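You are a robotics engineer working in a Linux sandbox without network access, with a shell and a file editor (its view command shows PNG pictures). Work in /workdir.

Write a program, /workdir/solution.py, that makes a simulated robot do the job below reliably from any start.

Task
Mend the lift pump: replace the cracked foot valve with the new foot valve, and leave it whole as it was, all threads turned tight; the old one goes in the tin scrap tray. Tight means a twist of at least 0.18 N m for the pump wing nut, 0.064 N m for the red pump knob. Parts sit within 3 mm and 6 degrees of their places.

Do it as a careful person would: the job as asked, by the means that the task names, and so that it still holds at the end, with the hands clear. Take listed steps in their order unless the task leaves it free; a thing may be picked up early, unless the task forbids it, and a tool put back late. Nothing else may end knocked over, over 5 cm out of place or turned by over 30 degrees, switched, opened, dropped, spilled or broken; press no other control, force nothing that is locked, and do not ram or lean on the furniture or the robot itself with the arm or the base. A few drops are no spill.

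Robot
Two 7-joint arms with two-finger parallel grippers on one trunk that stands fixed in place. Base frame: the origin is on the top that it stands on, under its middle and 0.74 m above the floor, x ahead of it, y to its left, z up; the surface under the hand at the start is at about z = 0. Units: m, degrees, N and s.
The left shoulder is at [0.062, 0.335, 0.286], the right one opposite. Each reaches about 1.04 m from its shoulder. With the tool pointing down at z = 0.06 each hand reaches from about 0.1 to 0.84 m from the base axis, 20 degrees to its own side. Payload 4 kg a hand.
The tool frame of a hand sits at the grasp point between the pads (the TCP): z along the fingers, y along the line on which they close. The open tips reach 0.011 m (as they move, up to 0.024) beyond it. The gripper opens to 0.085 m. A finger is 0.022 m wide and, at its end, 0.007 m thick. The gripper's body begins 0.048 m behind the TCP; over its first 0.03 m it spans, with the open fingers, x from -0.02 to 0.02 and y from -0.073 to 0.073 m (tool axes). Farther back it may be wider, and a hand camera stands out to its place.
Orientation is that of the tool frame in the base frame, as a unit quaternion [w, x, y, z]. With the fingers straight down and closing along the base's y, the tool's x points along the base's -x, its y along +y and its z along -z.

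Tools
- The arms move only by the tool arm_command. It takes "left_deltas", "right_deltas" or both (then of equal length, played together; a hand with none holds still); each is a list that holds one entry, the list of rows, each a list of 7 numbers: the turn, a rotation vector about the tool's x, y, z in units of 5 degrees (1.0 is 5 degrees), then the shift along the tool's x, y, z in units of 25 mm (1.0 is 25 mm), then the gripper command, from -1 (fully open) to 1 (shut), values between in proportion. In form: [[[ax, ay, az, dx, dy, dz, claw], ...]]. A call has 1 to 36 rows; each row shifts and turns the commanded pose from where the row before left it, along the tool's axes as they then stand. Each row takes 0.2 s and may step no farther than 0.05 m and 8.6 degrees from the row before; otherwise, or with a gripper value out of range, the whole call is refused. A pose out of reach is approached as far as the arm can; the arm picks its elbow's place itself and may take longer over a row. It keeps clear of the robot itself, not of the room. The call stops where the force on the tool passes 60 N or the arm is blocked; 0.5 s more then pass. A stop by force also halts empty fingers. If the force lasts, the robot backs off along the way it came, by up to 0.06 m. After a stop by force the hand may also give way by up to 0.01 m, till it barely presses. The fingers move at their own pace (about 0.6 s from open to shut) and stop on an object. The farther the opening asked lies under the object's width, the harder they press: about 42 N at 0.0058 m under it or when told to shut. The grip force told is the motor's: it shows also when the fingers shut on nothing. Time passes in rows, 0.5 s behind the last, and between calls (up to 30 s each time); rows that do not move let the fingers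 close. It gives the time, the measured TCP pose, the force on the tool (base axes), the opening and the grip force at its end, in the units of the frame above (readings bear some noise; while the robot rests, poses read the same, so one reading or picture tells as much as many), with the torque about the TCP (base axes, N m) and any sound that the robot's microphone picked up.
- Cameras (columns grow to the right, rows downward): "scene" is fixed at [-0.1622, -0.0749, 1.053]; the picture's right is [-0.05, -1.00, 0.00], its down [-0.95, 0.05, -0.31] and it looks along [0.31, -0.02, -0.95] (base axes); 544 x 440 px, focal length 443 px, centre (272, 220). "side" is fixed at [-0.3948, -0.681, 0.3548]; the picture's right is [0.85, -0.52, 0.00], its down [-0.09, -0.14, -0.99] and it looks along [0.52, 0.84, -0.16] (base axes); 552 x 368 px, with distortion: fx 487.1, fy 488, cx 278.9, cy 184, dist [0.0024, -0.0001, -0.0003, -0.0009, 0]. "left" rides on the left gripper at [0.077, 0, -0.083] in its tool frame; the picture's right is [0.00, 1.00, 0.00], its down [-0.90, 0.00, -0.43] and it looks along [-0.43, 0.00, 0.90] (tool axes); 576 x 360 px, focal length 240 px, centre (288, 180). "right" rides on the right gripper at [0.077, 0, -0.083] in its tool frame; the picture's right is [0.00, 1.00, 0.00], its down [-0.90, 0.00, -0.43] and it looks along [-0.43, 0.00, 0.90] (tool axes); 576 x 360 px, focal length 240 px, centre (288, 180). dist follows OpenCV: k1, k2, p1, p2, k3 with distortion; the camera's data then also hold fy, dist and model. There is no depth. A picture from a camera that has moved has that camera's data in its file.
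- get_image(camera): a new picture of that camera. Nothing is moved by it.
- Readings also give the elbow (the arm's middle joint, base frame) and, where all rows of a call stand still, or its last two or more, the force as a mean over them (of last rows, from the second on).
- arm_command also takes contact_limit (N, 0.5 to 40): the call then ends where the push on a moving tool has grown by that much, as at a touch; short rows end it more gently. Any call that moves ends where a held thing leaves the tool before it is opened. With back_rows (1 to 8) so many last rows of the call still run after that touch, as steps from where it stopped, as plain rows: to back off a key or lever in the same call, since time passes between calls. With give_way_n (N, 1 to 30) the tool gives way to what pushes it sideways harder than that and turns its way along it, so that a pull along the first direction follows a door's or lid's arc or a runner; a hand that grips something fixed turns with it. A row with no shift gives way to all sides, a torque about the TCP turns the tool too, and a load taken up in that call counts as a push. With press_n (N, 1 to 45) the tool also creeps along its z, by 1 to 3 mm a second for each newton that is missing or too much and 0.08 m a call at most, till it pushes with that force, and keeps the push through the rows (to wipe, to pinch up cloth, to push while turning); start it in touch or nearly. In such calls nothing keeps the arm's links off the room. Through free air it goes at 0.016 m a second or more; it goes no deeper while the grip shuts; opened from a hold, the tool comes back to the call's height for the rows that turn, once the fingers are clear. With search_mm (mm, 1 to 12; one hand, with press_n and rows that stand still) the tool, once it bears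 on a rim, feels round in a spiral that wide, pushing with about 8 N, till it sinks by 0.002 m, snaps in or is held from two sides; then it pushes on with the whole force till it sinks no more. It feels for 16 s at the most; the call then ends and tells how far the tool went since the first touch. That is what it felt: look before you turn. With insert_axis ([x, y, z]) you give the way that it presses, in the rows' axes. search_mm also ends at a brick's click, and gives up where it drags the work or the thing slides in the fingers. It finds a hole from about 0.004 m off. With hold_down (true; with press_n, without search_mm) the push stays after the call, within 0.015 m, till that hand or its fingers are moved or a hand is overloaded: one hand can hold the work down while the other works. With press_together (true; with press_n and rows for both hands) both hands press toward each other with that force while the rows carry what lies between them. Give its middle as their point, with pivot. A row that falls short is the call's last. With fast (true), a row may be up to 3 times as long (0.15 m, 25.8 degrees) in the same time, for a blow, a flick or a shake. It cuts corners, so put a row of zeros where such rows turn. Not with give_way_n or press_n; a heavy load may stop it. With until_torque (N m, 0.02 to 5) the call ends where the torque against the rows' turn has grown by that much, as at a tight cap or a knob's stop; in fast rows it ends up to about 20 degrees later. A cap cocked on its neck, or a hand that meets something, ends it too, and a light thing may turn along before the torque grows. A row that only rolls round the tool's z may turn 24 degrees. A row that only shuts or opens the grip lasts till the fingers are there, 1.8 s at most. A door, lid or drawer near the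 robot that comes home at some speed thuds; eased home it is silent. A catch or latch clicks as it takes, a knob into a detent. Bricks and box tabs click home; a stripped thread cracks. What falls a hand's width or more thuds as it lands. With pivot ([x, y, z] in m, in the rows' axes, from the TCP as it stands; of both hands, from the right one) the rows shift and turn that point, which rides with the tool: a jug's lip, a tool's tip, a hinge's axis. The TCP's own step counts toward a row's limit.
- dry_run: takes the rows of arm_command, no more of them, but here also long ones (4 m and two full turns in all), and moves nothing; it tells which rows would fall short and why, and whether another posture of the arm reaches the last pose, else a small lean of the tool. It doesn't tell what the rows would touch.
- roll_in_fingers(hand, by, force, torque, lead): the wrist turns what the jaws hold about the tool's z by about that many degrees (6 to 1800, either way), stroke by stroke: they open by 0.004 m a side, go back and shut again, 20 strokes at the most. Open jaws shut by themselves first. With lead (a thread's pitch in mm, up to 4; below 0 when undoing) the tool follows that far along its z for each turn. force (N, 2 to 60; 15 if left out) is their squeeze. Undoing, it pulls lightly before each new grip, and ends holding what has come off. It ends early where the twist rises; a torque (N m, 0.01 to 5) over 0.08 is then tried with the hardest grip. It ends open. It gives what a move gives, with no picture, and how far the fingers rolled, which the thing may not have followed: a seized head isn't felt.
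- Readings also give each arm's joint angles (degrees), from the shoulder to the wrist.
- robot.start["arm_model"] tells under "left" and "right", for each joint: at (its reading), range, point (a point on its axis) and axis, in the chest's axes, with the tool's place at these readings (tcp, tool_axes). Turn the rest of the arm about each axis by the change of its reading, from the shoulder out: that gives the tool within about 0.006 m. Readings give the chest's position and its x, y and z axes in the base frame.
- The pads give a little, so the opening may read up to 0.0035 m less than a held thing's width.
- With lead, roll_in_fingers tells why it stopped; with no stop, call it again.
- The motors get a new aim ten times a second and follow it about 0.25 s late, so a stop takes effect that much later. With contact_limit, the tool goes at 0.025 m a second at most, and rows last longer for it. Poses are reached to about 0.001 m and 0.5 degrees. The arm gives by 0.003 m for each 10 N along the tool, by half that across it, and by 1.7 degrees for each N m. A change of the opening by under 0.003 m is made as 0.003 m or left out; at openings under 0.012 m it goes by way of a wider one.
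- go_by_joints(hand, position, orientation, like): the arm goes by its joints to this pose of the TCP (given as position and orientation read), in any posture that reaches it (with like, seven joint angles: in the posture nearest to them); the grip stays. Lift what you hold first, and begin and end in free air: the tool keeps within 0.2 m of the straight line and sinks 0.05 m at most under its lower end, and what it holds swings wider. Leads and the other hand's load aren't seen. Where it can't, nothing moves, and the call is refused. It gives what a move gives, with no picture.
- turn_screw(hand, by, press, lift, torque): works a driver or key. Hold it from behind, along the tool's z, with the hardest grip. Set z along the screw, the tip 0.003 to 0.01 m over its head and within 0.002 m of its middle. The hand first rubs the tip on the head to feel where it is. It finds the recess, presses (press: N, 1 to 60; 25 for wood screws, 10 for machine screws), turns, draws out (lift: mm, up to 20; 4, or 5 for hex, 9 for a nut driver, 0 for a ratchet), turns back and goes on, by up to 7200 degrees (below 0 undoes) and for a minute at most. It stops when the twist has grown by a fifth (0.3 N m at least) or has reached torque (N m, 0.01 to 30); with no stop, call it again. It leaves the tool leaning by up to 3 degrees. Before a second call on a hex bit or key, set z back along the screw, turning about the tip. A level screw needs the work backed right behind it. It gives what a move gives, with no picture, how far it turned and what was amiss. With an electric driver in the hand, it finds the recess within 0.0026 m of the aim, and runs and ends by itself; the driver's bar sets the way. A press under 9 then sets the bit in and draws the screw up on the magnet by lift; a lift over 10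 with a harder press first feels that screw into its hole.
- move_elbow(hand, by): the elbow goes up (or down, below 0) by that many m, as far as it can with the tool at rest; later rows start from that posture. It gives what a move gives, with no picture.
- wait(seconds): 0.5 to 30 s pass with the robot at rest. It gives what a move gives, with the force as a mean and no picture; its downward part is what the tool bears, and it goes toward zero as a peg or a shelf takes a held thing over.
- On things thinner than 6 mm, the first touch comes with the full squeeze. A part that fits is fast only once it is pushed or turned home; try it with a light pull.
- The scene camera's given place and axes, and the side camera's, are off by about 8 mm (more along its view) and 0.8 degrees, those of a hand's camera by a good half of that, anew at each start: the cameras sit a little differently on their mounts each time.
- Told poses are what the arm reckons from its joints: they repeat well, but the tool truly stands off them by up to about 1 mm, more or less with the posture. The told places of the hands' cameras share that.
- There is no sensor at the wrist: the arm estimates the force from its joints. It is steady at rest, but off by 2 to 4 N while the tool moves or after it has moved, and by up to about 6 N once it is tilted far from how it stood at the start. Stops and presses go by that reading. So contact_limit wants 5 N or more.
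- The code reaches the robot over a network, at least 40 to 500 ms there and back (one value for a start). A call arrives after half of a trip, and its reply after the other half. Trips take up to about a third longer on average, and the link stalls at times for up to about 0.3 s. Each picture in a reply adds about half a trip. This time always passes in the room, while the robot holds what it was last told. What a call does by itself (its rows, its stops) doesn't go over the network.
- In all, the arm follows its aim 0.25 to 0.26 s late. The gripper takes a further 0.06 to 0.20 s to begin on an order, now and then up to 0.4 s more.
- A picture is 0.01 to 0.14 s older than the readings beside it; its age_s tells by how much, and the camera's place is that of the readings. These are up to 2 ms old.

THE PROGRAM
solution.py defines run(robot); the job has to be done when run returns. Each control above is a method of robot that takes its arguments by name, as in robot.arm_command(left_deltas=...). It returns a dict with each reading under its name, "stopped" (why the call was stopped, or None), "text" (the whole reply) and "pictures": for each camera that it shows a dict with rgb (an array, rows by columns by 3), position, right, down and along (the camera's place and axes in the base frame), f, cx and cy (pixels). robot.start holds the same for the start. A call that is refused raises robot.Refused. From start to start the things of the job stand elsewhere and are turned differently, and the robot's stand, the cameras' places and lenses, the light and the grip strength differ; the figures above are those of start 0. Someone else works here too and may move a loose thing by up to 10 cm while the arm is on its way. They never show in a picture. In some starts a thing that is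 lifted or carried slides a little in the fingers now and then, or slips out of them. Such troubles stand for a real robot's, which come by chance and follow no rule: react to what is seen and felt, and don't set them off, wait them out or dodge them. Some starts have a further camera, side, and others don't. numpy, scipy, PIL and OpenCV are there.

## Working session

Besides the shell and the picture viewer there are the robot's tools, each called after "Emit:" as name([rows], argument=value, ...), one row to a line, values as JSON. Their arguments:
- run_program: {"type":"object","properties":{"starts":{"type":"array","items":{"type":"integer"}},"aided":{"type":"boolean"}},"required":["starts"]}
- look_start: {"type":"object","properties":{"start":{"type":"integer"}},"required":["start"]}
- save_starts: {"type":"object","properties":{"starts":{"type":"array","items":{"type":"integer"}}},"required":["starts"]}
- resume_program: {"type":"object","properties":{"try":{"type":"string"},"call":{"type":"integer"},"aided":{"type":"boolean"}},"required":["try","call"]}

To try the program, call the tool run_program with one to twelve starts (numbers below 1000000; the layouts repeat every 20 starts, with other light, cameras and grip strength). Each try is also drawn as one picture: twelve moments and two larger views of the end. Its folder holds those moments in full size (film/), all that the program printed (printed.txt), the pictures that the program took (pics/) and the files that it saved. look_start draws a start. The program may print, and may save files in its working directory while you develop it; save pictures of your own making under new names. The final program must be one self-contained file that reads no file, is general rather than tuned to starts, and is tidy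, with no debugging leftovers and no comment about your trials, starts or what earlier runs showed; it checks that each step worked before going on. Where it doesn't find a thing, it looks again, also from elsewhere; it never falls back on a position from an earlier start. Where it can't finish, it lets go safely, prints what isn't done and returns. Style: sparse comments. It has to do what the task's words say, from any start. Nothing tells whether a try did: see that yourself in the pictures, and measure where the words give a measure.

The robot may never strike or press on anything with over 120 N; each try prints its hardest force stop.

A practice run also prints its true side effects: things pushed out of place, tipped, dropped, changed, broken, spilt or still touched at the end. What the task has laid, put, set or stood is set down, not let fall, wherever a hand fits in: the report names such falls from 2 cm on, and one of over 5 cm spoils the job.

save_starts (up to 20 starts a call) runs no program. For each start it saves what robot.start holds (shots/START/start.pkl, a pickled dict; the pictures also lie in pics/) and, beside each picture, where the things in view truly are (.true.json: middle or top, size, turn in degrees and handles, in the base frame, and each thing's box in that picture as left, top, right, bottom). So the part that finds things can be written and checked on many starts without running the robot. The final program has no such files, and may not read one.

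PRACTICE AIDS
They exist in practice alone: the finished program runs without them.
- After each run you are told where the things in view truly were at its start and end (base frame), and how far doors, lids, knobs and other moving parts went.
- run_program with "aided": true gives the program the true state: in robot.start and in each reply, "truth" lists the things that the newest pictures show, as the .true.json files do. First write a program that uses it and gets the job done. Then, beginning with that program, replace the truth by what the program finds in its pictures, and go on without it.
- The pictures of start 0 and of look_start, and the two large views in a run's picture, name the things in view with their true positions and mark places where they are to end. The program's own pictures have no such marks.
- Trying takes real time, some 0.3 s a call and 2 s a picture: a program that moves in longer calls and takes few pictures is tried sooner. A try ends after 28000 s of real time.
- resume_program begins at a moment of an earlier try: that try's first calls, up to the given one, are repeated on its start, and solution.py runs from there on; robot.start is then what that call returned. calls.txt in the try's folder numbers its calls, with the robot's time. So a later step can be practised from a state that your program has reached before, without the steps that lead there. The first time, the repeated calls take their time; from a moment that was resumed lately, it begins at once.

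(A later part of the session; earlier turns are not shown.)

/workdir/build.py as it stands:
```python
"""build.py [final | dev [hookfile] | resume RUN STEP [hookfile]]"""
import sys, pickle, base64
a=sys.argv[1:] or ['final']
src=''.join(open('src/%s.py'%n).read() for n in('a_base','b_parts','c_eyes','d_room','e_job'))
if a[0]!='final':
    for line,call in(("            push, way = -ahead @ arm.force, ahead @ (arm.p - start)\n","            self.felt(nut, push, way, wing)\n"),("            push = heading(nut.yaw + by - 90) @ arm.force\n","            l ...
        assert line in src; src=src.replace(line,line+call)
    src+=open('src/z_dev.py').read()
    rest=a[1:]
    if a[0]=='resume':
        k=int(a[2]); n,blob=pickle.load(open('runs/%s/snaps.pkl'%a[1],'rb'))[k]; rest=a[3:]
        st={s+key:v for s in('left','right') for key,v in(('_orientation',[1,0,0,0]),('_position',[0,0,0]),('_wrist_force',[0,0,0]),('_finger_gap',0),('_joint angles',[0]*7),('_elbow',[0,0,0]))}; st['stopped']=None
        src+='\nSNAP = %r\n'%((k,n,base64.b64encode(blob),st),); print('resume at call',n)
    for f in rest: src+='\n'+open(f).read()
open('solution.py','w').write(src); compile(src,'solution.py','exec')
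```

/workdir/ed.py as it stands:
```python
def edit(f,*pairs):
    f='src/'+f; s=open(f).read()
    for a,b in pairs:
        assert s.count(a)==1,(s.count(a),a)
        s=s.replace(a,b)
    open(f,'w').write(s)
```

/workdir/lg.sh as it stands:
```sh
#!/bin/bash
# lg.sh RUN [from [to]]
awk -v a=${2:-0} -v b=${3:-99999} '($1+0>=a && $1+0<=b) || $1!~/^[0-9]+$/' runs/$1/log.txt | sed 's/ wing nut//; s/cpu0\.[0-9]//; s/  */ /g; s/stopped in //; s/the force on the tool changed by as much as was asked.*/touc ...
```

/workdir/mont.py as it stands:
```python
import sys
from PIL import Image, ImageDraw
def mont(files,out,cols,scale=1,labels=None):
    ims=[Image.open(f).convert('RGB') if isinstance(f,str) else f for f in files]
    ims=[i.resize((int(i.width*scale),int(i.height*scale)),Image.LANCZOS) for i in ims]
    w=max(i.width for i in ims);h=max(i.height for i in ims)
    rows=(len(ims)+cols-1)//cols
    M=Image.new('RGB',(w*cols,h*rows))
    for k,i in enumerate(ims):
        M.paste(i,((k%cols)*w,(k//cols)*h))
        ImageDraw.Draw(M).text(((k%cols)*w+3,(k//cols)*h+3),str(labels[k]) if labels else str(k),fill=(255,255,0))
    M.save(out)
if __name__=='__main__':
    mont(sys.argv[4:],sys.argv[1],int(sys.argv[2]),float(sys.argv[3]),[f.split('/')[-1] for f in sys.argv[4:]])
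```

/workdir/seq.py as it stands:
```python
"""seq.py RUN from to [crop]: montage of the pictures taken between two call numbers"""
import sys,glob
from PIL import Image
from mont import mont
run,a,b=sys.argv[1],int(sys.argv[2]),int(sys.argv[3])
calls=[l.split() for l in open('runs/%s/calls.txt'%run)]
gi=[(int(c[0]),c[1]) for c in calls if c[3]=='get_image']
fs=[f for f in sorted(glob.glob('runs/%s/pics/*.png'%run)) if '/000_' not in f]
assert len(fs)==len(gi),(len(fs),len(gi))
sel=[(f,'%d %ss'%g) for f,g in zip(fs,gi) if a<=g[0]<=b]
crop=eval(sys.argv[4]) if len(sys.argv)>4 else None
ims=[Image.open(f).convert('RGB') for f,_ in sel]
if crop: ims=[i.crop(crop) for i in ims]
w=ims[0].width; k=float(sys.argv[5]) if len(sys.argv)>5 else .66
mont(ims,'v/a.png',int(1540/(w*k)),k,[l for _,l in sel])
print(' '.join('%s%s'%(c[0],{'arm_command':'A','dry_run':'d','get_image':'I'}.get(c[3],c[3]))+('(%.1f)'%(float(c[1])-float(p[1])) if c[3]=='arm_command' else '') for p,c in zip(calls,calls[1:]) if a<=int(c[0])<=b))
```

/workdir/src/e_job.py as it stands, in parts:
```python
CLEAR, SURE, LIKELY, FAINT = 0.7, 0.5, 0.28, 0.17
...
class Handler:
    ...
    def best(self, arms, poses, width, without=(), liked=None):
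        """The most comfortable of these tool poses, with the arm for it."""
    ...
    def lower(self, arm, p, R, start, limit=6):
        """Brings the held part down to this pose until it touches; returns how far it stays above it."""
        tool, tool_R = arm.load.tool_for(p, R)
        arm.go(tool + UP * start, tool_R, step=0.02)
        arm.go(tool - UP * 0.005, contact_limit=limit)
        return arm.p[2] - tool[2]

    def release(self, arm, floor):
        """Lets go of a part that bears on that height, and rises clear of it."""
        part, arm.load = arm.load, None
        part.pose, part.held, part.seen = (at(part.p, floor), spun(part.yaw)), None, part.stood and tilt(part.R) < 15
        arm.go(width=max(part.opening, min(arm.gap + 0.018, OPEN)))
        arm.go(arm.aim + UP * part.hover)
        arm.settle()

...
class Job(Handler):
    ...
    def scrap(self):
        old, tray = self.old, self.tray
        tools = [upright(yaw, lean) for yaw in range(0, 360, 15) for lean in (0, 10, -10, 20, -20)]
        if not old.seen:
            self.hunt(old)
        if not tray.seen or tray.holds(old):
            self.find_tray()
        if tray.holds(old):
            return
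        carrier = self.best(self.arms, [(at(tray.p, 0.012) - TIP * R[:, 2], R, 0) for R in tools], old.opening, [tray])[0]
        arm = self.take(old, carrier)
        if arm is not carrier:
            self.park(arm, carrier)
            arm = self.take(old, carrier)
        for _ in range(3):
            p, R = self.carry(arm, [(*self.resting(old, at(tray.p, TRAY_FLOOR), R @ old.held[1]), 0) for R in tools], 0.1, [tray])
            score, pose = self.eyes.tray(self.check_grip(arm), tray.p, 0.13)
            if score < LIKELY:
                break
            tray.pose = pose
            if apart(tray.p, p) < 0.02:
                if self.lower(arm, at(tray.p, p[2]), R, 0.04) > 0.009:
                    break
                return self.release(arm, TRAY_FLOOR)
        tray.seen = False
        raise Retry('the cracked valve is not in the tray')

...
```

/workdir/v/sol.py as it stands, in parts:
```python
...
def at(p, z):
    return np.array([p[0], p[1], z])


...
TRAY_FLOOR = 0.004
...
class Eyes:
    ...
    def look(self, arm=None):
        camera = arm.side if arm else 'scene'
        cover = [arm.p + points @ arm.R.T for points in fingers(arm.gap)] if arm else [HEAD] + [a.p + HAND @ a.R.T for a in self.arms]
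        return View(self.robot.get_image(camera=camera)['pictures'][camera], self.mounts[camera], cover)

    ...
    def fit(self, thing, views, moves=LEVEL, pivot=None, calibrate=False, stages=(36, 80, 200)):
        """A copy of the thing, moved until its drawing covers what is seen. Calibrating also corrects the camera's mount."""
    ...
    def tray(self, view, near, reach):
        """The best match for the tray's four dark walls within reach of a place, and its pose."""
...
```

View /workdir/v/a.png

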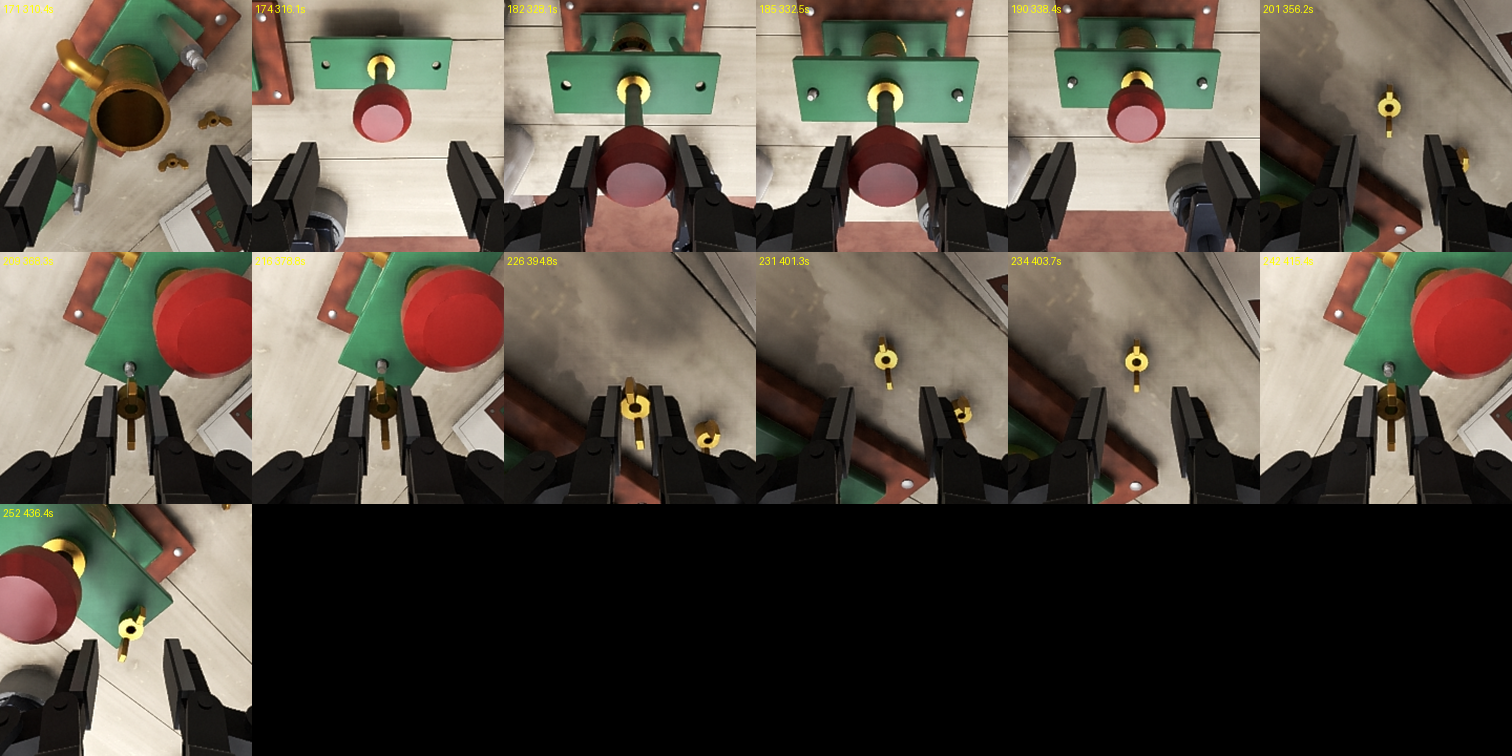

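```bash
cd /workdir; python3 seq.py 041_start228 115 160 None 0.66 >/dev/null; cp v/a.png v/b.png; grep -n wait runs/041_start239/calls.txt; python3 seq.py 041_start239 285 335 "(138,60,438,330)" 0.85
```

```text
147:147 259.0 s wait
320:320 577.5 s wait
285A(2.9) 286I 287d 288A(3.7) 289I 290d 291A(2.7) 292I 293d 294A(3.9) 295I 296d 297A(3.9) 298I 299d 300A(3.3) 301go_by_joints 302go_by_joints 303d 304A(5.0) 305I 306d 307A(3.7) 308I 309d 310A(3.8) 311I 312d 313A(6.6) 314I 315A(1.0) 316A(2.7) 317A(1.6) 318A(1.1) 319A(0.9) 320wait 321d 322A(3.5) 323move_elbow 324I 325d 326A(2.6) 327I 328d 329A(3.9) 330I 331d 332A(3.9) 333I 334d 335A(4.2)
```

View /workdir/v/b.png

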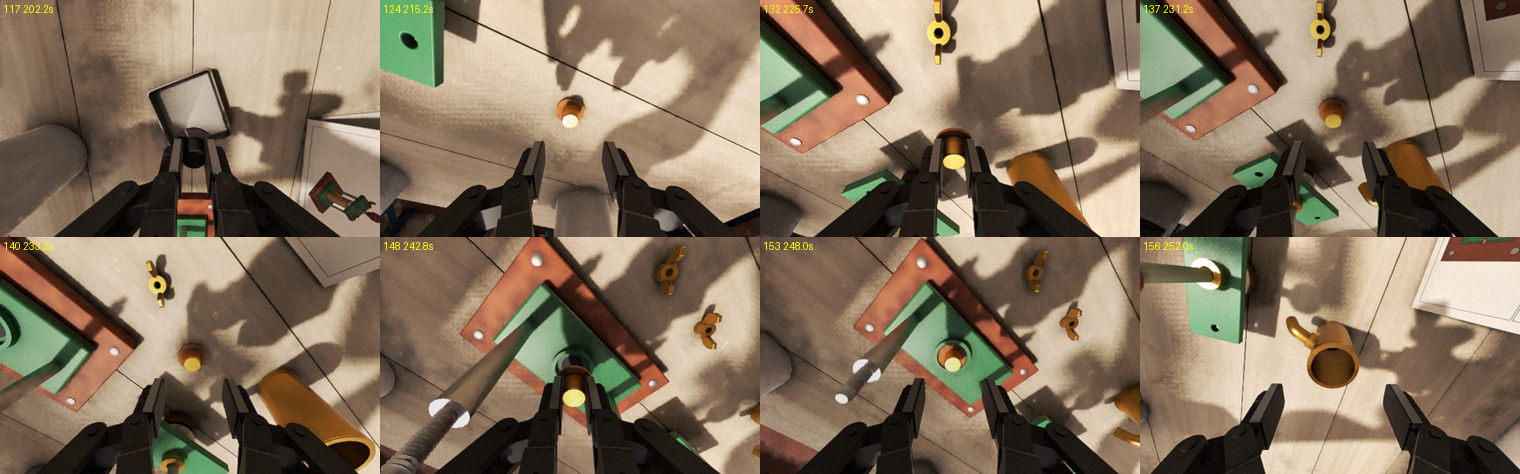

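View /workdir/v/a.png

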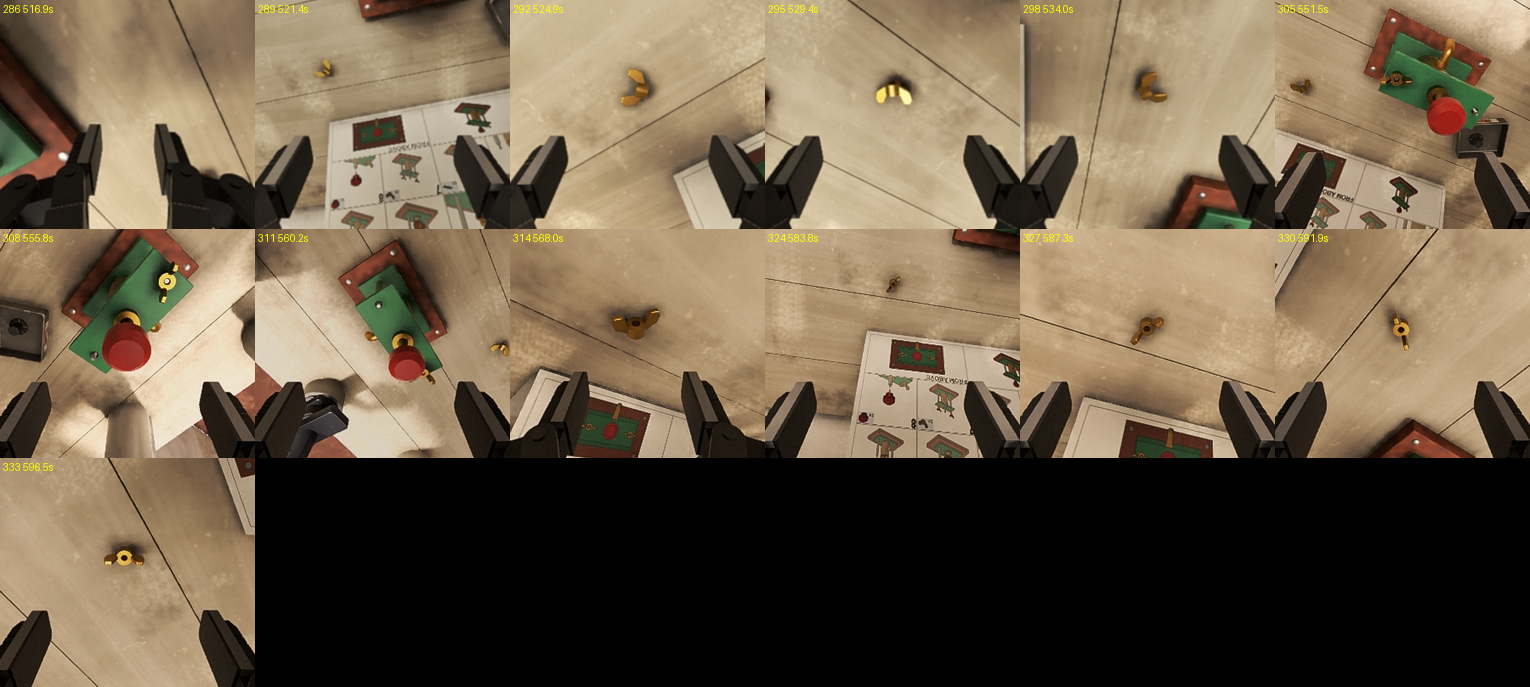

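```bash
cd /workdir; python3 - <<'E'
from ed import edit
edit('e_job.py',("""                if self.lower(arm, at(tray.p, p[2]), R, 0.04) > 0.009:
                    break
                return self.release(arm, TRAY_FLOOR)
""","""                if self.lower(arm, at(tray.p, p[2]), R, 0.04) < 0.009:
                    self.release(arm, TRAY_FLOOR)
                    views = [self.eyes.look(arm)]
                    old.seen = self.eyes.best([self.eyes.fit(old, views)], views)[0] > LIKELY
                    if old.seen:
                        return
                break
"""))
E
cat > hook_tray.py <<'E'
_scrap = Job.scrap
def scrap(self):
    _scrap(self)
    raise SystemError('practice cut')
Job.scrap = scrap
E
python3 build.py dev hook_tray.py; grep -n "def scrap" -A32 src/e_job.py
```

```text
445:    def scrap(self):
446-        old, tray = self.old, self.tray
447-        tools = [upright(yaw, lean) for yaw in range(0, 360, 15) for lean in (0, 10, -10, 20, -20)]
448-        if not old.seen:
449-            self.hunt(old)
450-        if not tray.seen or tray.holds(old):
451-            self.find_tray()
452-        if tray.holds(old):
453-            return
454-        carrier = self.best(self.arms, [(at(tray.p, 0.012) - TIP * R[:, 2], R, 0) for R in tools], old.opening, [tray])[0]
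455-        arm = self.take(old, carrier)
456-        if arm is not carrier:
457-            self.park(arm, carrier)
458-            arm = self.take(old, carrier)
459-        for _ in range(3):
460-            p, R = self.carry(arm, [(*self.resting(old, at(tray.p, TRAY_FLOOR), R @ old.held[1]), 0) for R in tools], 0.1, [tray])
461-            score, pose = self.eyes.tray(self.check_grip(arm), tray.p, 0.13)
462-            if score < LIKELY:
463-                break
464-            tray.pose = pose
465-            if apart(tray.p, p) < 0.02:
466-                if self.lower(arm, at(tray.p, p[2]), R, 0.04) < 0.009:
467-                    self.release(arm, TRAY_FLOOR)
468-                    views = [self.eyes.look(arm)]
469-                    old.seen = self.eyes.best([self.eyes.fit(old, views)], views)[0] > LIKELY
470-                    if old.seen:
471-                        return
472-                break
473-        tray.seen = False
474-        raise Retry('the cracked valve is not in the tray')
475-
476-    def insert(self, arm, p, R, start, slack=0.0015):
477-        """Lowers the held part into its place, and feels for that if it catches on a rim."""
```

Emit:
run_program(starts=[228,222,221,226,202,205,233,239,7,14], aided=true)

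```text
start 228: the program ran to its end; ended at 213 s after 122 calls; force stops 0; side effects: none; picture: runs/042_start228/film.png
truly, at the start (base frame, m): new foot valve middle [0.23, -0.228, 0.011], turned -1.0 degrees; pump barrel middle [0.24, 0.155, 0.075], turned -90.0 degrees; pump plunger middle [0.26, 0.155, 0.119], turned -90.0 degrees; pump cover middle [0.26, 0.155, 0.142], turned -90.0 degrees; pump wing nut middle [0.26, 0.211, 0.153], turned -90.0 degrees; pump wing nut middle [0.26, 0.099, 0.153], turned -90.0 degrees; red pump knob middle [0.26, 0.155, 0.195], turned -90.0 degrees; tin scrap tray top [0.271, 0.398, 0.004], turned -69.0 degrees; tin scrap tray middle [0.271, 0.398, 0.012], turned -69.0 degrees; leaflet middle [0.561, 0.188, 0.133], turned -84.0 degrees
truly, at the end (base frame, m): new foot valve middle [0.23, -0.228, 0.011], turned -1.0 degrees; pump barrel middle [0.378, -0.079, 0.045], turned -111.0 degrees; pump plunger middle [0.26, -0.055, 0.067], turned -90.0 degrees; pump cover middle [0.26, -0.055, 0.049], turned -90.0 degrees; pump wing nut middle [0.381, 0.063, 0.011], turned -62.0 degrees; pump wing nut middle [0.381, 0.154, 0.011], turned -61.0 degrees; red pump knob middle [0.26, -0.055, 0.143], turned -90.0 degrees; cracked foot valve middle [0.276, 0.394, 0.015], turned -135.0 degrees; tin scrap tray top [0.271, 0.398, 0.004], turned -69.0 degrees; tin scrap tray middle [0.271, 0.398, 0.012], turned -69.0 degrees; leaflet middle [0.561, 0.188, 0.133], turned -84.0 degrees
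Traceback (most recent call last):
  File "solution.py", line 1646, in run
    job.run()
    ~~~~~~~^^
  File "solution.py", line 1474, in run
    self.attempt(*step)
    ~~~~~~~~~~~~^^^^^^^
  File "solution.py", line 1614, in attempt
    return _attempt(self, step, *args)
  File "solution.py", line 1452, in attempt
    return step(*args)
  File "solution.py", line 1657, in scrap
    raise SystemError('practice cut')
SystemError: practice cut

start 222: the program ran to its end; ended at 220 s after 117 calls; force stops 0; side effects: none; picture: runs/042_start222/film.png
truly, at the start (base frame, m): new foot valve middle [0.287, -0.381, 0.011], turned 31.0 degrees; pump barrel middle [0.19, 0.005, 0.075], turned -90.0 degrees; pump cover middle [0.21, 0.005, 0.142], turned -90.0 degrees; pump wing nut middle [0.21, 0.061, 0.153], turned -90.0 degrees; pump wing nut middle [0.21, -0.051, 0.153], turned -90.0 degrees; red pump knob middle [0.21, 0.005, 0.195], turned -90.0 degrees; tin scrap tray top [0.115, 0.208, 0.004], turned -97.0 degrees; leaflet middle [0.529, -0.124, 0.133], turned -94.0 degrees
truly, at the end (base frame, m): new foot valve middle [0.287, -0.381, 0.011], turned 31.0 degrees; pump barrel middle [0.317, -0.175, 0.045], turned -141.0 degrees; pump plunger middle [0.362, 0.156, 0.067], turned -89.0 degrees; pump cover middle [0.361, 0.156, 0.049], turned -89.0 degrees; pump wing nut middle [0.33, -0.086, 0.011], turned -60.0 degrees; pump wing nut middle [0.33, 0.005, 0.011], turned -60.0 degrees; red pump knob middle [0.362, 0.156, 0.143], turned -89.0 degrees; cracked foot valve middle [0.117, 0.208, 0.015], turned 121.0 degrees; tin scrap tray top [0.115, 0.208, 0.004], turned -97.0 degrees; tin scrap tray middle [0.115, 0.208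, 0.012], turned -97.0 degrees
Traceback (most recent call last):
  File "solution.py", line 1646, in run
    job.run()
    ~~~~~~~^^
  File "solution.py", line 1474, in run
    self.attempt(*step)
    ~~~~~~~~~~~~^^^^^^^
  File "solution.py", line 1614, in attempt
    return _attempt(self, step, *args)
  File "solution.py", line 1452, in attempt
    return step(*args)
  File "solution.py", line 1657, in scrap
    raise SystemError('practice cut')
SystemError: practice cut

start 221: the program ran to its end; ended at 249 s after 141 calls; force stops 0; side effects: none; picture: runs/042_start221/film.png
truly, at the start (base frame, m): new foot valve middle [0.295, -0.184, 0.011], turned 110.0 degrees; pump barrel middle [0.19, 0.055, 0.075], turned -90.0 degrees; pump plunger middle [0.21, 0.055, 0.119], turned -90.0 degrees; white rod guide middle [0.21, 0.055, 0.123], turned -90.0 degrees; pump cover middle [0.21, 0.055, 0.142], turned -90.0 degrees; pump wing nut middle [0.21, 0.111, 0.153], turned -90.0 degrees; pump wing nut middle [0.21, -0.001, 0.153], turned -90.0 degrees; red pump knob middle [0.21, 0.055, 0.195], turned -90.0 degrees; tin scrap tray top [0.182, 0.245, 0.004], turned -101.0 degrees; leaflet middle [0.532, 0.06, 0.133], turned -105.0 degrees
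truly, at the end (base frame, m): new foot valve middle [0.295, -0.184, 0.011], turned 110.0 degrees; pump barrel middle [0.386, -0.242, 0.045], turned -171.0 degrees; pump plunger middle [0.361, 0.189, 0.067], turned -90.0 degrees; white rod guide middle [0.361, 0.189, 0.03], turned -90.0 degrees; pump cover middle [0.361, 0.189, 0.049], turned -90.0 degrees; pump wing nut middle [0.331, -0.036, 0.011], turned -62.0 degrees; pump wing nut middle [0.331, 0.054, 0.011], turned -63.0 degrees; red pump knob middle [0.361, 0.189, 0.143], turned -90.0 degrees; cracked foot valve middle [0.19, 0.252, 0.015], turned -174.0 degrees; tin scrap tray top [0.182, 0.245, 0.004], turned -101.0 degrees; tin scrap tray middle [0.182, 0.245, 0.012], turned -101.0 degrees; leaflet middle [0.532, 0.06, 0.133], turned -105.0 degrees
Trying again: the cracked valve slipped out
Traceback (most recent call last):
  File "solution.py", line 1646, in run
    job.run()
    ~~~~~~~^^
  File "solution.py", line 1474, in run
    self.attempt(*step)
    ~~~~~~~~~~~~^^^^^^^
  File "solution.py", line 1614, in attempt
    return _attempt(self, step, *args)
  File "solution.py", line 1452, in attempt
    return step(*args)
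  File "solution.py", line 1657, in scrap
    raise SystemError('practice cut')
SystemError: practice cut

start 226: the program ran to its end; ended at 218 s after 116 calls; force stops 0; side effects: none; picture: runs/042_start226/film.png
truly, at the start (base frame, m): new foot valve middle [0.073, -0.187, 0.011], turned 27.0 degrees; pump barrel middle [0.19, 0.055, 0.075], turned -90.0 degrees; pump cover middle [0.21, 0.055, 0.142], turned -90.0 degrees; pump wing nut middle [0.21, 0.111, 0.153], turned -90.0 degrees; pump wing nut middle [0.21, -0.001, 0.153], turned -90.0 degrees; red pump knob middle [0.21, 0.055, 0.195], turned -90.0 degrees; tin scrap tray top [0.315, 0.228, 0.004], turned -63.0 degrees; leaflet middle [0.62, -0.005, 0.133], turned -89.0 degrees; tin scrap tray middle [0.315, 0.228, 0.012], turned -63.0 degrees
truly, at the end (base frame, m): new foot valve middle [0.073, -0.187, 0.011], turned 27.0 degrees; pump barrel middle [0.402, 0.122, 0.045], turned -112.0 degrees; pump plunger middle [0.3, -0.139, 0.067], turned -120.0 degrees; pump cover middle [0.301, -0.139, 0.049], turned -120.0 degrees; pump wing nut middle [0.33, -0.019, 0.011], turned -134.0 degrees; pump wing nut middle [0.33, 0.055, 0.011], turned 180.0 degrees; red pump knob middle [0.3, -0.139, 0.143], turned -120.0 degrees; cracked foot valve middle [0.323, 0.237, 0.015], turned -105.0 degrees; tin scrap tray top [0.318, 0.23, 0.004], turned -63.0 degrees; tin scrap tray middle [0.318, 0.23, 0.012], turned -63.0 degrees; leaflet middle [0.62, -0.005, 0.133], turned -89.0 degrees
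Traceback (most recent call last):
  File "solution.py", line 1646, in run
    job.run()
    ~~~~~~~^^
  File "solution.py", line 1474, in run
    self.attempt(*step)
    ~~~~~~~~~~~~^^^^^^^
  File "solution.py", line 1614, in attempt
    return _attempt(self, step, *args)
  File "solution.py", line 1452, in attempt
    return step(*args)
  File "solution.py", line 1657, in scrap
    raise SystemError('practice cut')
SystemError: practice cut

start 202: the program ran to its end; ended at 222 s after 117 calls; force stops 0; side effects: none; picture: runs/042_start202/film.png
truly, at the start (base frame, m): new foot valve middle [0.287, -0.381, 0.011], turned 31.0 degrees; pump barrel middle [0.19, 0.005, 0.075], turned -90.0 degrees; pump plunger middle [0.21, 0.005, 0.119], turned -90.0 degrees; pump cover middle [0.21, 0.005, 0.142], turned -90.0 degrees; pump wing nut middle [0.21, 0.061, 0.153], turned -90.0 degrees; pump wing nut middle [0.21, -0.051, 0.153], turned -90.0 degrees; red pump knob middle [0.21, 0.005, 0.195], turned -90.0 degrees; tin scrap tray top [0.115, 0.208, 0.004], turned -97.0 degrees; leaflet middle [0.529, -0.124, 0.133], turned -94.0 degrees
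truly, at the end (base frame, m): new foot valve middle [0.287, -0.381, 0.011], turned 31.0 degrees; pump barrel middle [0.307, -0.158, 0.045], turned -155.0 degrees; pump plunger middle [0.361, 0.154, 0.067], turned -104.0 degrees; pump cover middle [0.361, 0.155, 0.049], turned -104.0 degrees; pump wing nut middle [0.33, -0.071, 0.011], turned -120.0 degrees; pump wing nut middle [0.33, 0.005, 0.011], turned -135.0 degrees; red pump knob middle [0.361, 0.154, 0.143], turned -104.0 degrees; cracked foot valve middle [0.117, 0.207, 0.015], turned -150.0 degrees; tin scrap tray top [0.115, 0.208, 0.004], turned -97.0 degrees; tin scrap tray middle [0.115, 0.208, 0.012], turned -97.0 degrees
Traceback (most recent call last):
  File "solution.py", line 1646, in run
    job.run()
    ~~~~~~~^^
  File "solution.py", line 1474, in run
    self.attempt(*step)
    ~~~~~~~~~~~~^^^^^^^
  File "solution.py", line 1614, in attempt
    return _attempt(self, step, *args)
  File "solution.py", line 1452, in attempt
    return step(*args)
  File "solution.py", line 1657, in scrap
    raise SystemError('practice cut')
SystemError: practice cut

start 205: the program ran to its end; ended at 206 s after 116 calls; force stops 0; side effects: none; picture: runs/042_start205/film.png
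truly, at the start (base frame, m): new foot valve middle [0.063, -0.11, 0.011], turned -47.0 degrees; pump barrel middle [0.19, 0.005, 0.075], turned -90.0 degrees; pump plunger middle [0.21, 0.005, 0.119], turned -90.0 degrees; white rod guide middle [0.21, 0.005, 0.123], turned -90.0 degrees; pump cover middle [0.21, 0.005, 0.142], turned -90.0 degrees; pump wing nut middle [0.21, 0.061, 0.153], turned -90.0 degrees; pump wing nut middle [0.21, -0.051, 0.153], turned -90.0 degrees; red pump knob middle [0.21, 0.005, 0.195], turned -90.0 degrees; tin scrap tray top [0.16, 0.197, 0.004], turned -58.0 degrees; leaflet middle [0.505, 0.006, 0.133], turned -97.0 degrees; tin scrap tray middle [0.16, 0.197, 0.012], turned -58.0 degrees
truly, at the end (base frame, m): new foot valve middle [0.063, -0.11, 0.011], turned -47.0 degrees; pump barrel middle [0.361, -0.296, 0.045], turned -143.0 degrees; pump plunger middle [0.332, 0.199, 0.067], turned -90.0 degrees; white rod guide middle [0.332, 0.199, 0.03], turned -90.0 degrees; pump cover middle [0.332, 0.199, 0.049], turned -90.0 degrees; pump wing nut middle [0.33, -0.01, 0.011], turned -135.0 degrees; pump wing nut middle [0.33, 0.065, 0.011], turned -46.0 degrees; red pump knob middle [0.332, 0.199, 0.143], turned -90.0 degrees; cracked foot valve middle [0.166, 0.201, 0.015], turned -165.0 degrees; tin scrap tray top [0.16, 0.197, 0.004], turned -58.0 degrees; tin scrap tray middle [0.16, 0.197, 0.012], turned -58.0 degrees; leaflet middle [0.505, 0.006, 0.133], turned -97.0 degrees
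Traceback (most recent call last):
  File "solution.py", line 1646, in run
    job.run()
    ~~~~~~~^^
  File "solution.py", line 1474, in run
    self.attempt(*step)
    ~~~~~~~~~~~~^^^^^^^
  File "solution.py", line 1614, in attempt
    return _attempt(self, step, *args)
  File "solution.py", line 1452, in attempt
    return step(*args)
  File "solution.py", line 1657, in scrap
    raise SystemError('practice cut')
SystemError: practice cut

start 233: the program ran to its end; ended at 205 s after 116 calls; force stops 0; side effects: none; picture: runs/042_start233/film.png
truly, at the start (base frame, m): new foot valve middle [0.243, -0.303, 0.011], turned 83.0 degrees; pump barrel middle [0.19, 0.055, 0.075], turned -90.0 degrees; pump plunger middle [0.21, 0.055, 0.119], turned -90.0 degrees; pump cover middle [0.21, 0.055, 0.142], turned -90.0 degrees; pump wing nut middle [0.21, 0.111, 0.153], turned -90.0 degrees; pump wing nut middle [0.21, -0.001, 0.153], turned -90.0 degrees; red pump knob middle [0.21, 0.055, 0.195], turned -90.0 degrees; tin scrap tray top [0.255, 0.273, 0.004], turned -98.0 degrees; leaflet middle [0.512, -0.072, 0.133], turned -84.0 degrees; tin scrap tray middle [0.255, 0.273, 0.012], turned -98.0 degrees
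truly, at the end (base frame, m): new foot valve middle [0.243, -0.303, 0.011], turned 83.0 degrees; pump barrel middle [0.362, -0.347, 0.045], turned 174.0 degrees; pump plunger middle [0.302, -0.141, 0.067], turned -120.0 degrees; pump cover middle [0.302, -0.141, 0.049], turned -120.0 degrees; pump wing nut middle [0.33, -0.021, 0.011], turned -139.0 degrees; pump wing nut middle [0.33, 0.054, 0.011], turned -138.0 degrees; red pump knob middle [0.302, -0.141, 0.143], turned -120.0 degrees; cracked foot valve middle [0.257, 0.277, 0.015], turned -105.0 degrees; tin scrap tray top [0.255, 0.273, 0.004], turned -98.0 degrees; tin scrap tray middle [0.255, 0.273, 0.012], turned -98.0 degrees; leaflet middle [0.512, -0.072, 0.133], turned -84.0 degrees
Traceback (most recent call last):
  File "solution.py", line 1646, in run
    job.run()
    ~~~~~~~^^
  File "solution.py", line 1474, in run
    self.attempt(*step)
    ~~~~~~~~~~~~^^^^^^^
  File "solution.py", line 1614, in attempt
    return _attempt(self, step, *args)
  File "solution.py", line 1452, in attempt
    return step(*args)
  File "solution.py", line 1657, in scrap
    raise SystemError('practice cut')
SystemError: practice cut

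start 239: the program ran to its end; ended at 483 s after 282 calls; force stops 0; side effects: none; picture: runs/042_start239/film.png
truly, at the start (base frame, m): new foot valve middle [0.37, -0.152, 0.011], turned -3.0 degrees; pump barrel middle [0.24, 0.105, 0.075], turned -90.0 degrees; pump plunger middle [0.26, 0.105, 0.119], turned -90.0 degrees; white rod guide middle [0.26, 0.105, 0.123], turned -90.0 degrees; pump cover middle [0.26, 0.105, 0.142], turned -90.0 degrees; pump wing nut middle [0.26, 0.161, 0.153], turned -90.0 degrees; pump wing nut middle [0.26, 0.049, 0.153], turned -90.0 degrees; red pump knob middle [0.26, 0.105, 0.195], turned -90.0 degrees; tin scrap tray top [0.353, 0.287, 0.004], turned -62.0 degrees; tin scrap tray middle [0.353, 0.287, 0.012], turned -62.0 degrees; leaflet middle [0.615, 0.088, 0.133], turned -89.0 degrees
truly, at the end (base frame, m): new foot valve middle [0.37, -0.152, 0.011], turned -3.0 degrees; pump barrel middle [0.41, -0.048, 0.045], turned -126.0 degrees; pump plunger middle [0.26, -0.105, 0.067], turned -105.0 degrees; white rod guide middle [0.26, -0.106, 0.03], turned -105.0 degrees; pump cover middle [0.26, -0.106, 0.049], turned -105.0 degrees; pump wing nut middle [0.38, 0.03, 0.011], turned -120.0 degrees; pump wing nut middle [0.38, 0.106, 0.011], turned -178.0 degrees; red pump knob middle [0.26, -0.105, 0.143], turned -105.0 degrees; cracked foot valve middle [0.256, 0.118, 0.046], turned -166.0 degrees; tin scrap tray top [0.353, 0.287, 0.004], turned -62.0 degrees
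Trying again: the cracked valve slipped out
Trying again: the fingers missed the cracked valve
Trying again: the fingers missed the cracked valve
Trying again: the fingers missed the cracked valve
Trying again: the fingers missed the cracked valve
Trying again: the fingers missed the cracked valve
Trying again: the fingers missed the cracked valve
Trying again: the fingers missed the cracked valve
Stopped, as it went wrong too often. Not done: put the cracked valve in the tray; put in the new valve; put in the barrel; put on the plunger and cover; tighten the first wing nut; tighten the second wing nut; take the hand away.

start 7: the program ran to its end; ended at 208 s after 116 calls; force stops 0; side effects: none; picture: runs/042_start7/film.png
truly, at the start (base frame, m): new foot valve middle [0.543, 0.237, 0.011], turned -44.0 degrees; pump barrel middle [0.455, 0.11, 0.075], turned -180.0 degrees; pump plunger middle [0.455, 0.09, 0.119], turned 180.0 degrees; pump cover middle [0.455, 0.09, 0.142], turned -180.0 degrees; pump wing nut middle [0.511, 0.09, 0.153], turned -180.0 degrees; pump wing nut middle [0.399, 0.09, 0.153], turned -180.0 degrees; red pump knob middle [0.455, 0.09, 0.195], turned 180.0 degrees; tin scrap tray top [0.634, 0.019, 0.004], turned 171.0 degrees; leaflet middle [0.47, -0.231, 0.133], turned 178.0 degrees; tin scrap tray middle [0.634, 0.019, 0.012], turned 171.0 degrees
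truly, at the end (base frame, m): new foot valve middle [0.543, 0.237, 0.011], turned -44.0 degrees; pump barrel middle [0.646, 0.198, 0.045], turned -170.0 degrees; pump plunger middle [0.245, 0.09, 0.067], turned 165.0 degrees; pump cover middle [0.245, 0.09, 0.049], turned 165.0 degrees; pump wing nut middle [0.395, 0.209, 0.011], turned -93.0 degrees; pump wing nut middle [0.454, -0.032, 0.011], turned -152.0 degrees; red pump knob middle [0.245, 0.09, 0.143], turned 165.0 degrees; cracked foot valve middle [0.637, 0.017, 0.015], turned 166.0 degrees; tin scrap tray top [0.634, 0.019, 0.004], turned 171.0 degrees; tin scrap tray middle [0.634, 0.019, 0.012], turned 171.0 degrees; leaflet middle [0.47, -0.231, 0.133], turned 178.0 degrees
Traceback (most recent call last):
  File "solution.py", line 1646, in run
    job.run()
    ~~~~~~~^^
  File "solution.py", line 1474, in run
    self.attempt(*step)
    ~~~~~~~~~~~~^^^^^^^
  File "solution.py", line 1614, in attempt
    return _attempt(self, step, *args)
  File "solution.py", line 1452, in attempt
    return step(*args)
  File "solution.py", line 1657, in scrap
    raise SystemError('practice cut')
SystemError: practice cut

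start 14: the program ran to its end; ended at 246 s after 139 calls; force stops 0; side effects: none; picture: runs/042_start14/film.png
truly, at the start (base frame, m): new foot valve middle [0.2, -0.189, 0.011], turned -23.0 degrees; pump barrel middle [0.14, 0.005, 0.075], turned -90.0 degrees; pump plunger middle [0.16, 0.005, 0.119], turned -90.0 degrees; white rod guide middle [0.16, 0.005, 0.123], turned -90.0 degrees; pump cover middle [0.16, 0.005, 0.142], turned -90.0 degrees; pump wing nut middle [0.16, 0.061, 0.153], turned -90.0 degrees; pump wing nut middle [0.16, -0.051, 0.153], turned -90.0 degrees; red pump knob middle [0.16, 0.005, 0.195], turned -90.0 degrees; tin scrap tray top [0.17, 0.187, 0.004], turned 14.0 degrees; leaflet middle [0.563, -0.067, 0.133], turned -87.0 degrees; tin scrap tray middle [0.17, 0.187, 0.012], turned 14.0 degrees
truly, at the end (base frame, m): new foot valve middle [0.2, -0.189, 0.011], turned -23.0 degrees; pump barrel middle [0.317, -0.157, 0.045], turned -156.0 degrees; pump plunger middle [0.326, 0.11, 0.067], turned -106.0 degrees; white rod guide middle [0.326, 0.11, 0.03], turned -106.0 degrees; pump cover middle [0.326, 0.11, 0.049], turned -106.0 degrees; pump wing nut middle [0.281, -0.07, 0.011], turned -137.0 degrees; pump wing nut middle [0.28, 0.005, 0.011], turned 177.0 degrees; red pump knob middle [0.326, 0.11, 0.143], turned -106.0 degrees; cracked foot valve middle [0.172, 0.189, 0.015], turned -104.0 degrees; tin scrap tray top [0.17, 0.187, 0.004], turned 14.0 degrees; tin scrap tray middle [0.17, 0.187, 0.012], turned 14.0 degrees
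Trying again: the cracked valve slipped out
Traceback (most recent call last):
  File "solution.py", line 1646, in run
    job.run()
    ~~~~~~~^^
  File "solution.py", line 1474, in run
    self.attempt(*step)
    ~~~~~~~~~~~~^^^^^^^
  File "solution.py", line 1614, in attempt
    return _attempt(self, step, *args)
  File "solution.py", line 1452, in attempt
    return step(*args)
  File "solution.py", line 1657, in scrap
    raise SystemError('practice cut')
SystemError: practice cut
```

```bash
cd /workdir && ls && ./lg.sh 042_start239 | tail -80
```

```text
base.py
build.py
col.py
dbg.py
dims.pkl
dims.py
dv.py
e1.py
e2.py
e3.py
ed.py
ev.py
ev2.py
geo.py
hook_phase.py
hook_shoot.py
hook_tight.py
hook_topple.py
hook_tray.py
knob.py
knob2.py
lay.py
lay2.py
lg.sh
lib0.py
mock.py
mock_prev.py
mockdev.py
mont.py
old
pics
runs
seq.py
sh.py
shotlib.py
shots
solution.py
src
start0
summ.py
t1.py
t10.py
t11.py
t12.py
t13.py
t14.py
t15.py
t16.py
t17.py
t18.py
t19.py
t2.py
t20.py
t21.py
t22.py
t23.py
t24.py
t25.py
t26.py
t27.py
t28.py
t29.py
t3.py
t30.py
t31.py
t4.py
t5.py
t6.py
t7.py
t8.py
t9.py
v
vis.py
157 280s examine 1.0 cracked valve [259.1 105.5 46.6] y-171 t112 ERR [ 1.5 -2.5 -3.5] dy-4.7 (true y-166 t89) | r g45.1 F[-2 -1 0] 
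159 285s stop: row 2 (right): touch
159 285s grip RAISED Retry the fingers missed the cracked valve
162 289s recover | r g57.6 F[ 0 1 -1] 
165 293s match 0.68 of 7 cracked valve
165 293s match 0.25 of 1 cracked valve
174 306s match 0.70 of 7 cracked valve
174 306s match 0.70 of 7 cracked valve
174 306s match 0.70 of 3 cracked valve
174 306s match 0.69 of 1 cracked valve
174 306s study 1.0 cracked valve [260.7 105.3 46.6] y-160 t112 ERR [ 1.2 -3.1 -3.5] dy6.0 (true y-166 t89) | r g85.1 F[ 0 -1 0] cpu2.6
174 306s hunt cracked valve [260.7 105.3 46.6] y-160 t112 ERR [ 1.2 -3.1 -3.5] dy6.0 (true y-166 t89) | r g85.1 F[ 0 -1 0] cpu2.9
177 315s match 0.79 of 1 cracked valve
177 315s examine 1.0 cracked valve [259.1 105.1 46.6] y-170 t112 ERR [ 1.4 -2.8 -3.5] dy-4.2 (true y-166 t89) | r g45.1 F[0 0 1] 
180 317s match 0.78 of 1 cracked valve
180 317s examine 1.0 cracked valve [259.1 105.3 46.6] y-170 t112 ERR [ 1.4 -2.7 -3.5] dy-4.3 (true y-166 t89) | r g45.1 F[ 0 -1 0] 
182 322s stop: row 2 (right): touch
182 322s grip RAISED Retry the fingers missed the cracked valve
185 327s recover | r g57.6 F[0 0 0] 
188 330s match 0.70 of 7 cracked valve
188 330s match 0.30 of 1 cracked valve
197 343s match 0.69 of 7 cracked valve
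197 343s match 0.69 of 7 cracked valve
197 343s match 0.69 of 3 cracked valve
197 343s match 0.67 of 1 cracked valve
197 343s study 1.0 cracked valve [260.8 105.1 46.6] y-160 t112 ERR [ 1.4 -3.3 -3.5] dy5.9 (true y-166 t89) | r g85.1 F[0 0 0] cpu2.7
197 343s hunt cracked valve [260.8 105.1 46.6] y-160 t112 ERR [ 1.4 -3.3 -3.5] dy5.9 (true y-166 t89) | r g85.1 F[0 0 0] cpu3.0
200 352s match 0.80 of 1 cracked valve
200 352s examine 1.0 cracked valve [259.1 105.1 46.6] y-170 t112 ERR [ 1.3 -2.8 -3.5] dy-4.3 (true y-166 t89) | r g45.1 F[ 1 -2 -2] 
203 354s match 0.77 of 1 cracked valve
203 354s examine 1.0 cracked valve [259.1 105.3 46.6] y-169 t112 ERR [ 1.2 -2.6 -3.5] dy-3.0 (true y-166 t89) | r g45.1 F[ 1 -2 -1] 
205 359s stop: row 2 (right): touch
205 359s grip RAISED Retry the fingers missed the cracked valve
208 364s recover | r g57.6 F[ 0 -1 -1] 
211 367s match 0.70 of 7 cracked valve
211 367s match 0.27 of 1 cracked valve
220 380s match 0.69 of 7 cracked valve
220 380s match 0.69 of 7 cracked valve
220 380s match 0.69 of 3 cracked valve
220 380s match 0.67 of 1 cracked valve
220 380s study 1.0 cracked valve [260.7 105.1 46.6] y-160 t112 ERR [ 1.2 -3.3 -3.5] dy5.8 (true y-166 t89) | r g85.1 F[-1 -1 1] cpu2.6
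220 380s hunt cracked valve [260.7 105.1 46.6] y-160 t112 ERR [ 1.2 -3.3 -3.5] dy5.8 (true y-166 t89) | r g85.1 F[-1 -1 1] cpu3.0
223 389s match 0.78 of 1 cracked valve
223 389s examine 1.0 cracked valve [259.1 105.4 46.6] y-171 t112 ERR [ 1.4 -2.6 -3.5] dy-4.6 (true y-166 t89) | r g45.1 F[-1 -1 1] 
226 391s match 0.77 of 1 cracked valve
226 391s examine 1.0 cracked valve [259.1 105.7 46.6] y-170 t112 ERR [ 1.3 -2.2 -3.5] dy-4.1 (true y-166 t89) | r g45.1 F[-2 -1 0] 
228 396s stop: row 2 (right): touch
228 396s grip RAISED Retry the fingers missed the cracked valve
231 400s recover | r g57.6 F[0 1 1] 
234 404s match 0.69 of 7 cracked valve
234 404s match 0.27 of 1 cracked valve
243 417s match 0.70 of 7 cracked valve
243 417s match 0.70 of 7 cracked valve
243 417s match 0.70 of 3 cracked valve
243 417s match 0.69 of 1 cracked valve
243 417s study 1.0 cracked valve [261.1 105.3 46.6] y-159 t112 ERR [ 1.5 -3.1 -3.5] dy6.7 (true y-166 t89) | r g85.1 F[1 0 0] cpu2.6
243 417s hunt cracked valve [261.1 105.3 46.6] y-159 t112 ERR [ 1.5 -3.1 -3.5] dy6.7 (true y-166 t89) | r g85.1 F[1 0 0] cpu2.9
246 426s match 0.78 of 1 cracked valve
246 426s examine 1.0 cracked valve [259.2 105.1 46.6] y-171 t112 ERR [ 1.6 -2.8 -3.5] dy-5.1 (true y-166 t89) | r g45.1 F[0 0 0] 
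249 427s match 0.78 of 1 cracked valve
249 427s examine 1.0 cracked valve [259.3 105.6 46.6] y-170 t112 ERR [ 1.4 -2.3 -3.5] dy-3.6 (true y-166 t89) | r g45.1 F[-1 0 0] 
251 432s stop: row 2 (right): touch
251 432s grip RAISED Retry the fingers missed the cracked valve
254 437s recover | r g57.6 F[-1 0 0] 
257 440s match 0.71 of 7 cracked valve
257 440s match 0.26 of 1 cracked valve
266 453s match 0.70 of 7 cracked valve
266 453s match 0.70 of 7 cracked valve
266 453s match 0.70 of 3 cracked valve
266 453s match 0.68 of 1 cracked valve
266 453s study 1.0 cracked valve [260.7 105.3 46.6] y-161 t112 ERR [ 1.3 -3.1 -3.5] dy5.2 (true y-166 t89) | r g85.1 F[-1 0 0] cpu2.6
266 453s hunt cracked valve [260.7 105.3 46.6] y-161 t112 ERR [ 1.3 -3.1 -3.5] dy5.2 (true y-166 t89) | r g85.1 F[-1 0 0] cpu2.9
269 462s match 0.79 of 1 cracked valve
269 462s examine 1.0 cracked valve [259. 105.4 46.6] y-170 t112 ERR [ 1.2 -2.6 -3.5] dy-3.7 (true y-166 t89) | r g45.1 F[-1 1 2] 
272 464s match 0.79 of 1 cracked valve
272 464s examine 1.0 cracked valve [258.9 105.5 46.6] y-171 t112 ERR [ 1.3 -2.5 -3.5] dy-5.1 (true y-166 t89) | r g45.1 F[-2 0 1] 
274 469s stop: row 2 (right): touch
274 469s grip RAISED Retry the fingers missed the cracked valve
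277 474s recover | r g57.3 F[ 1 2 -1] 
280 478s recover | r g69.1 F[ 1 2 -1] 
```

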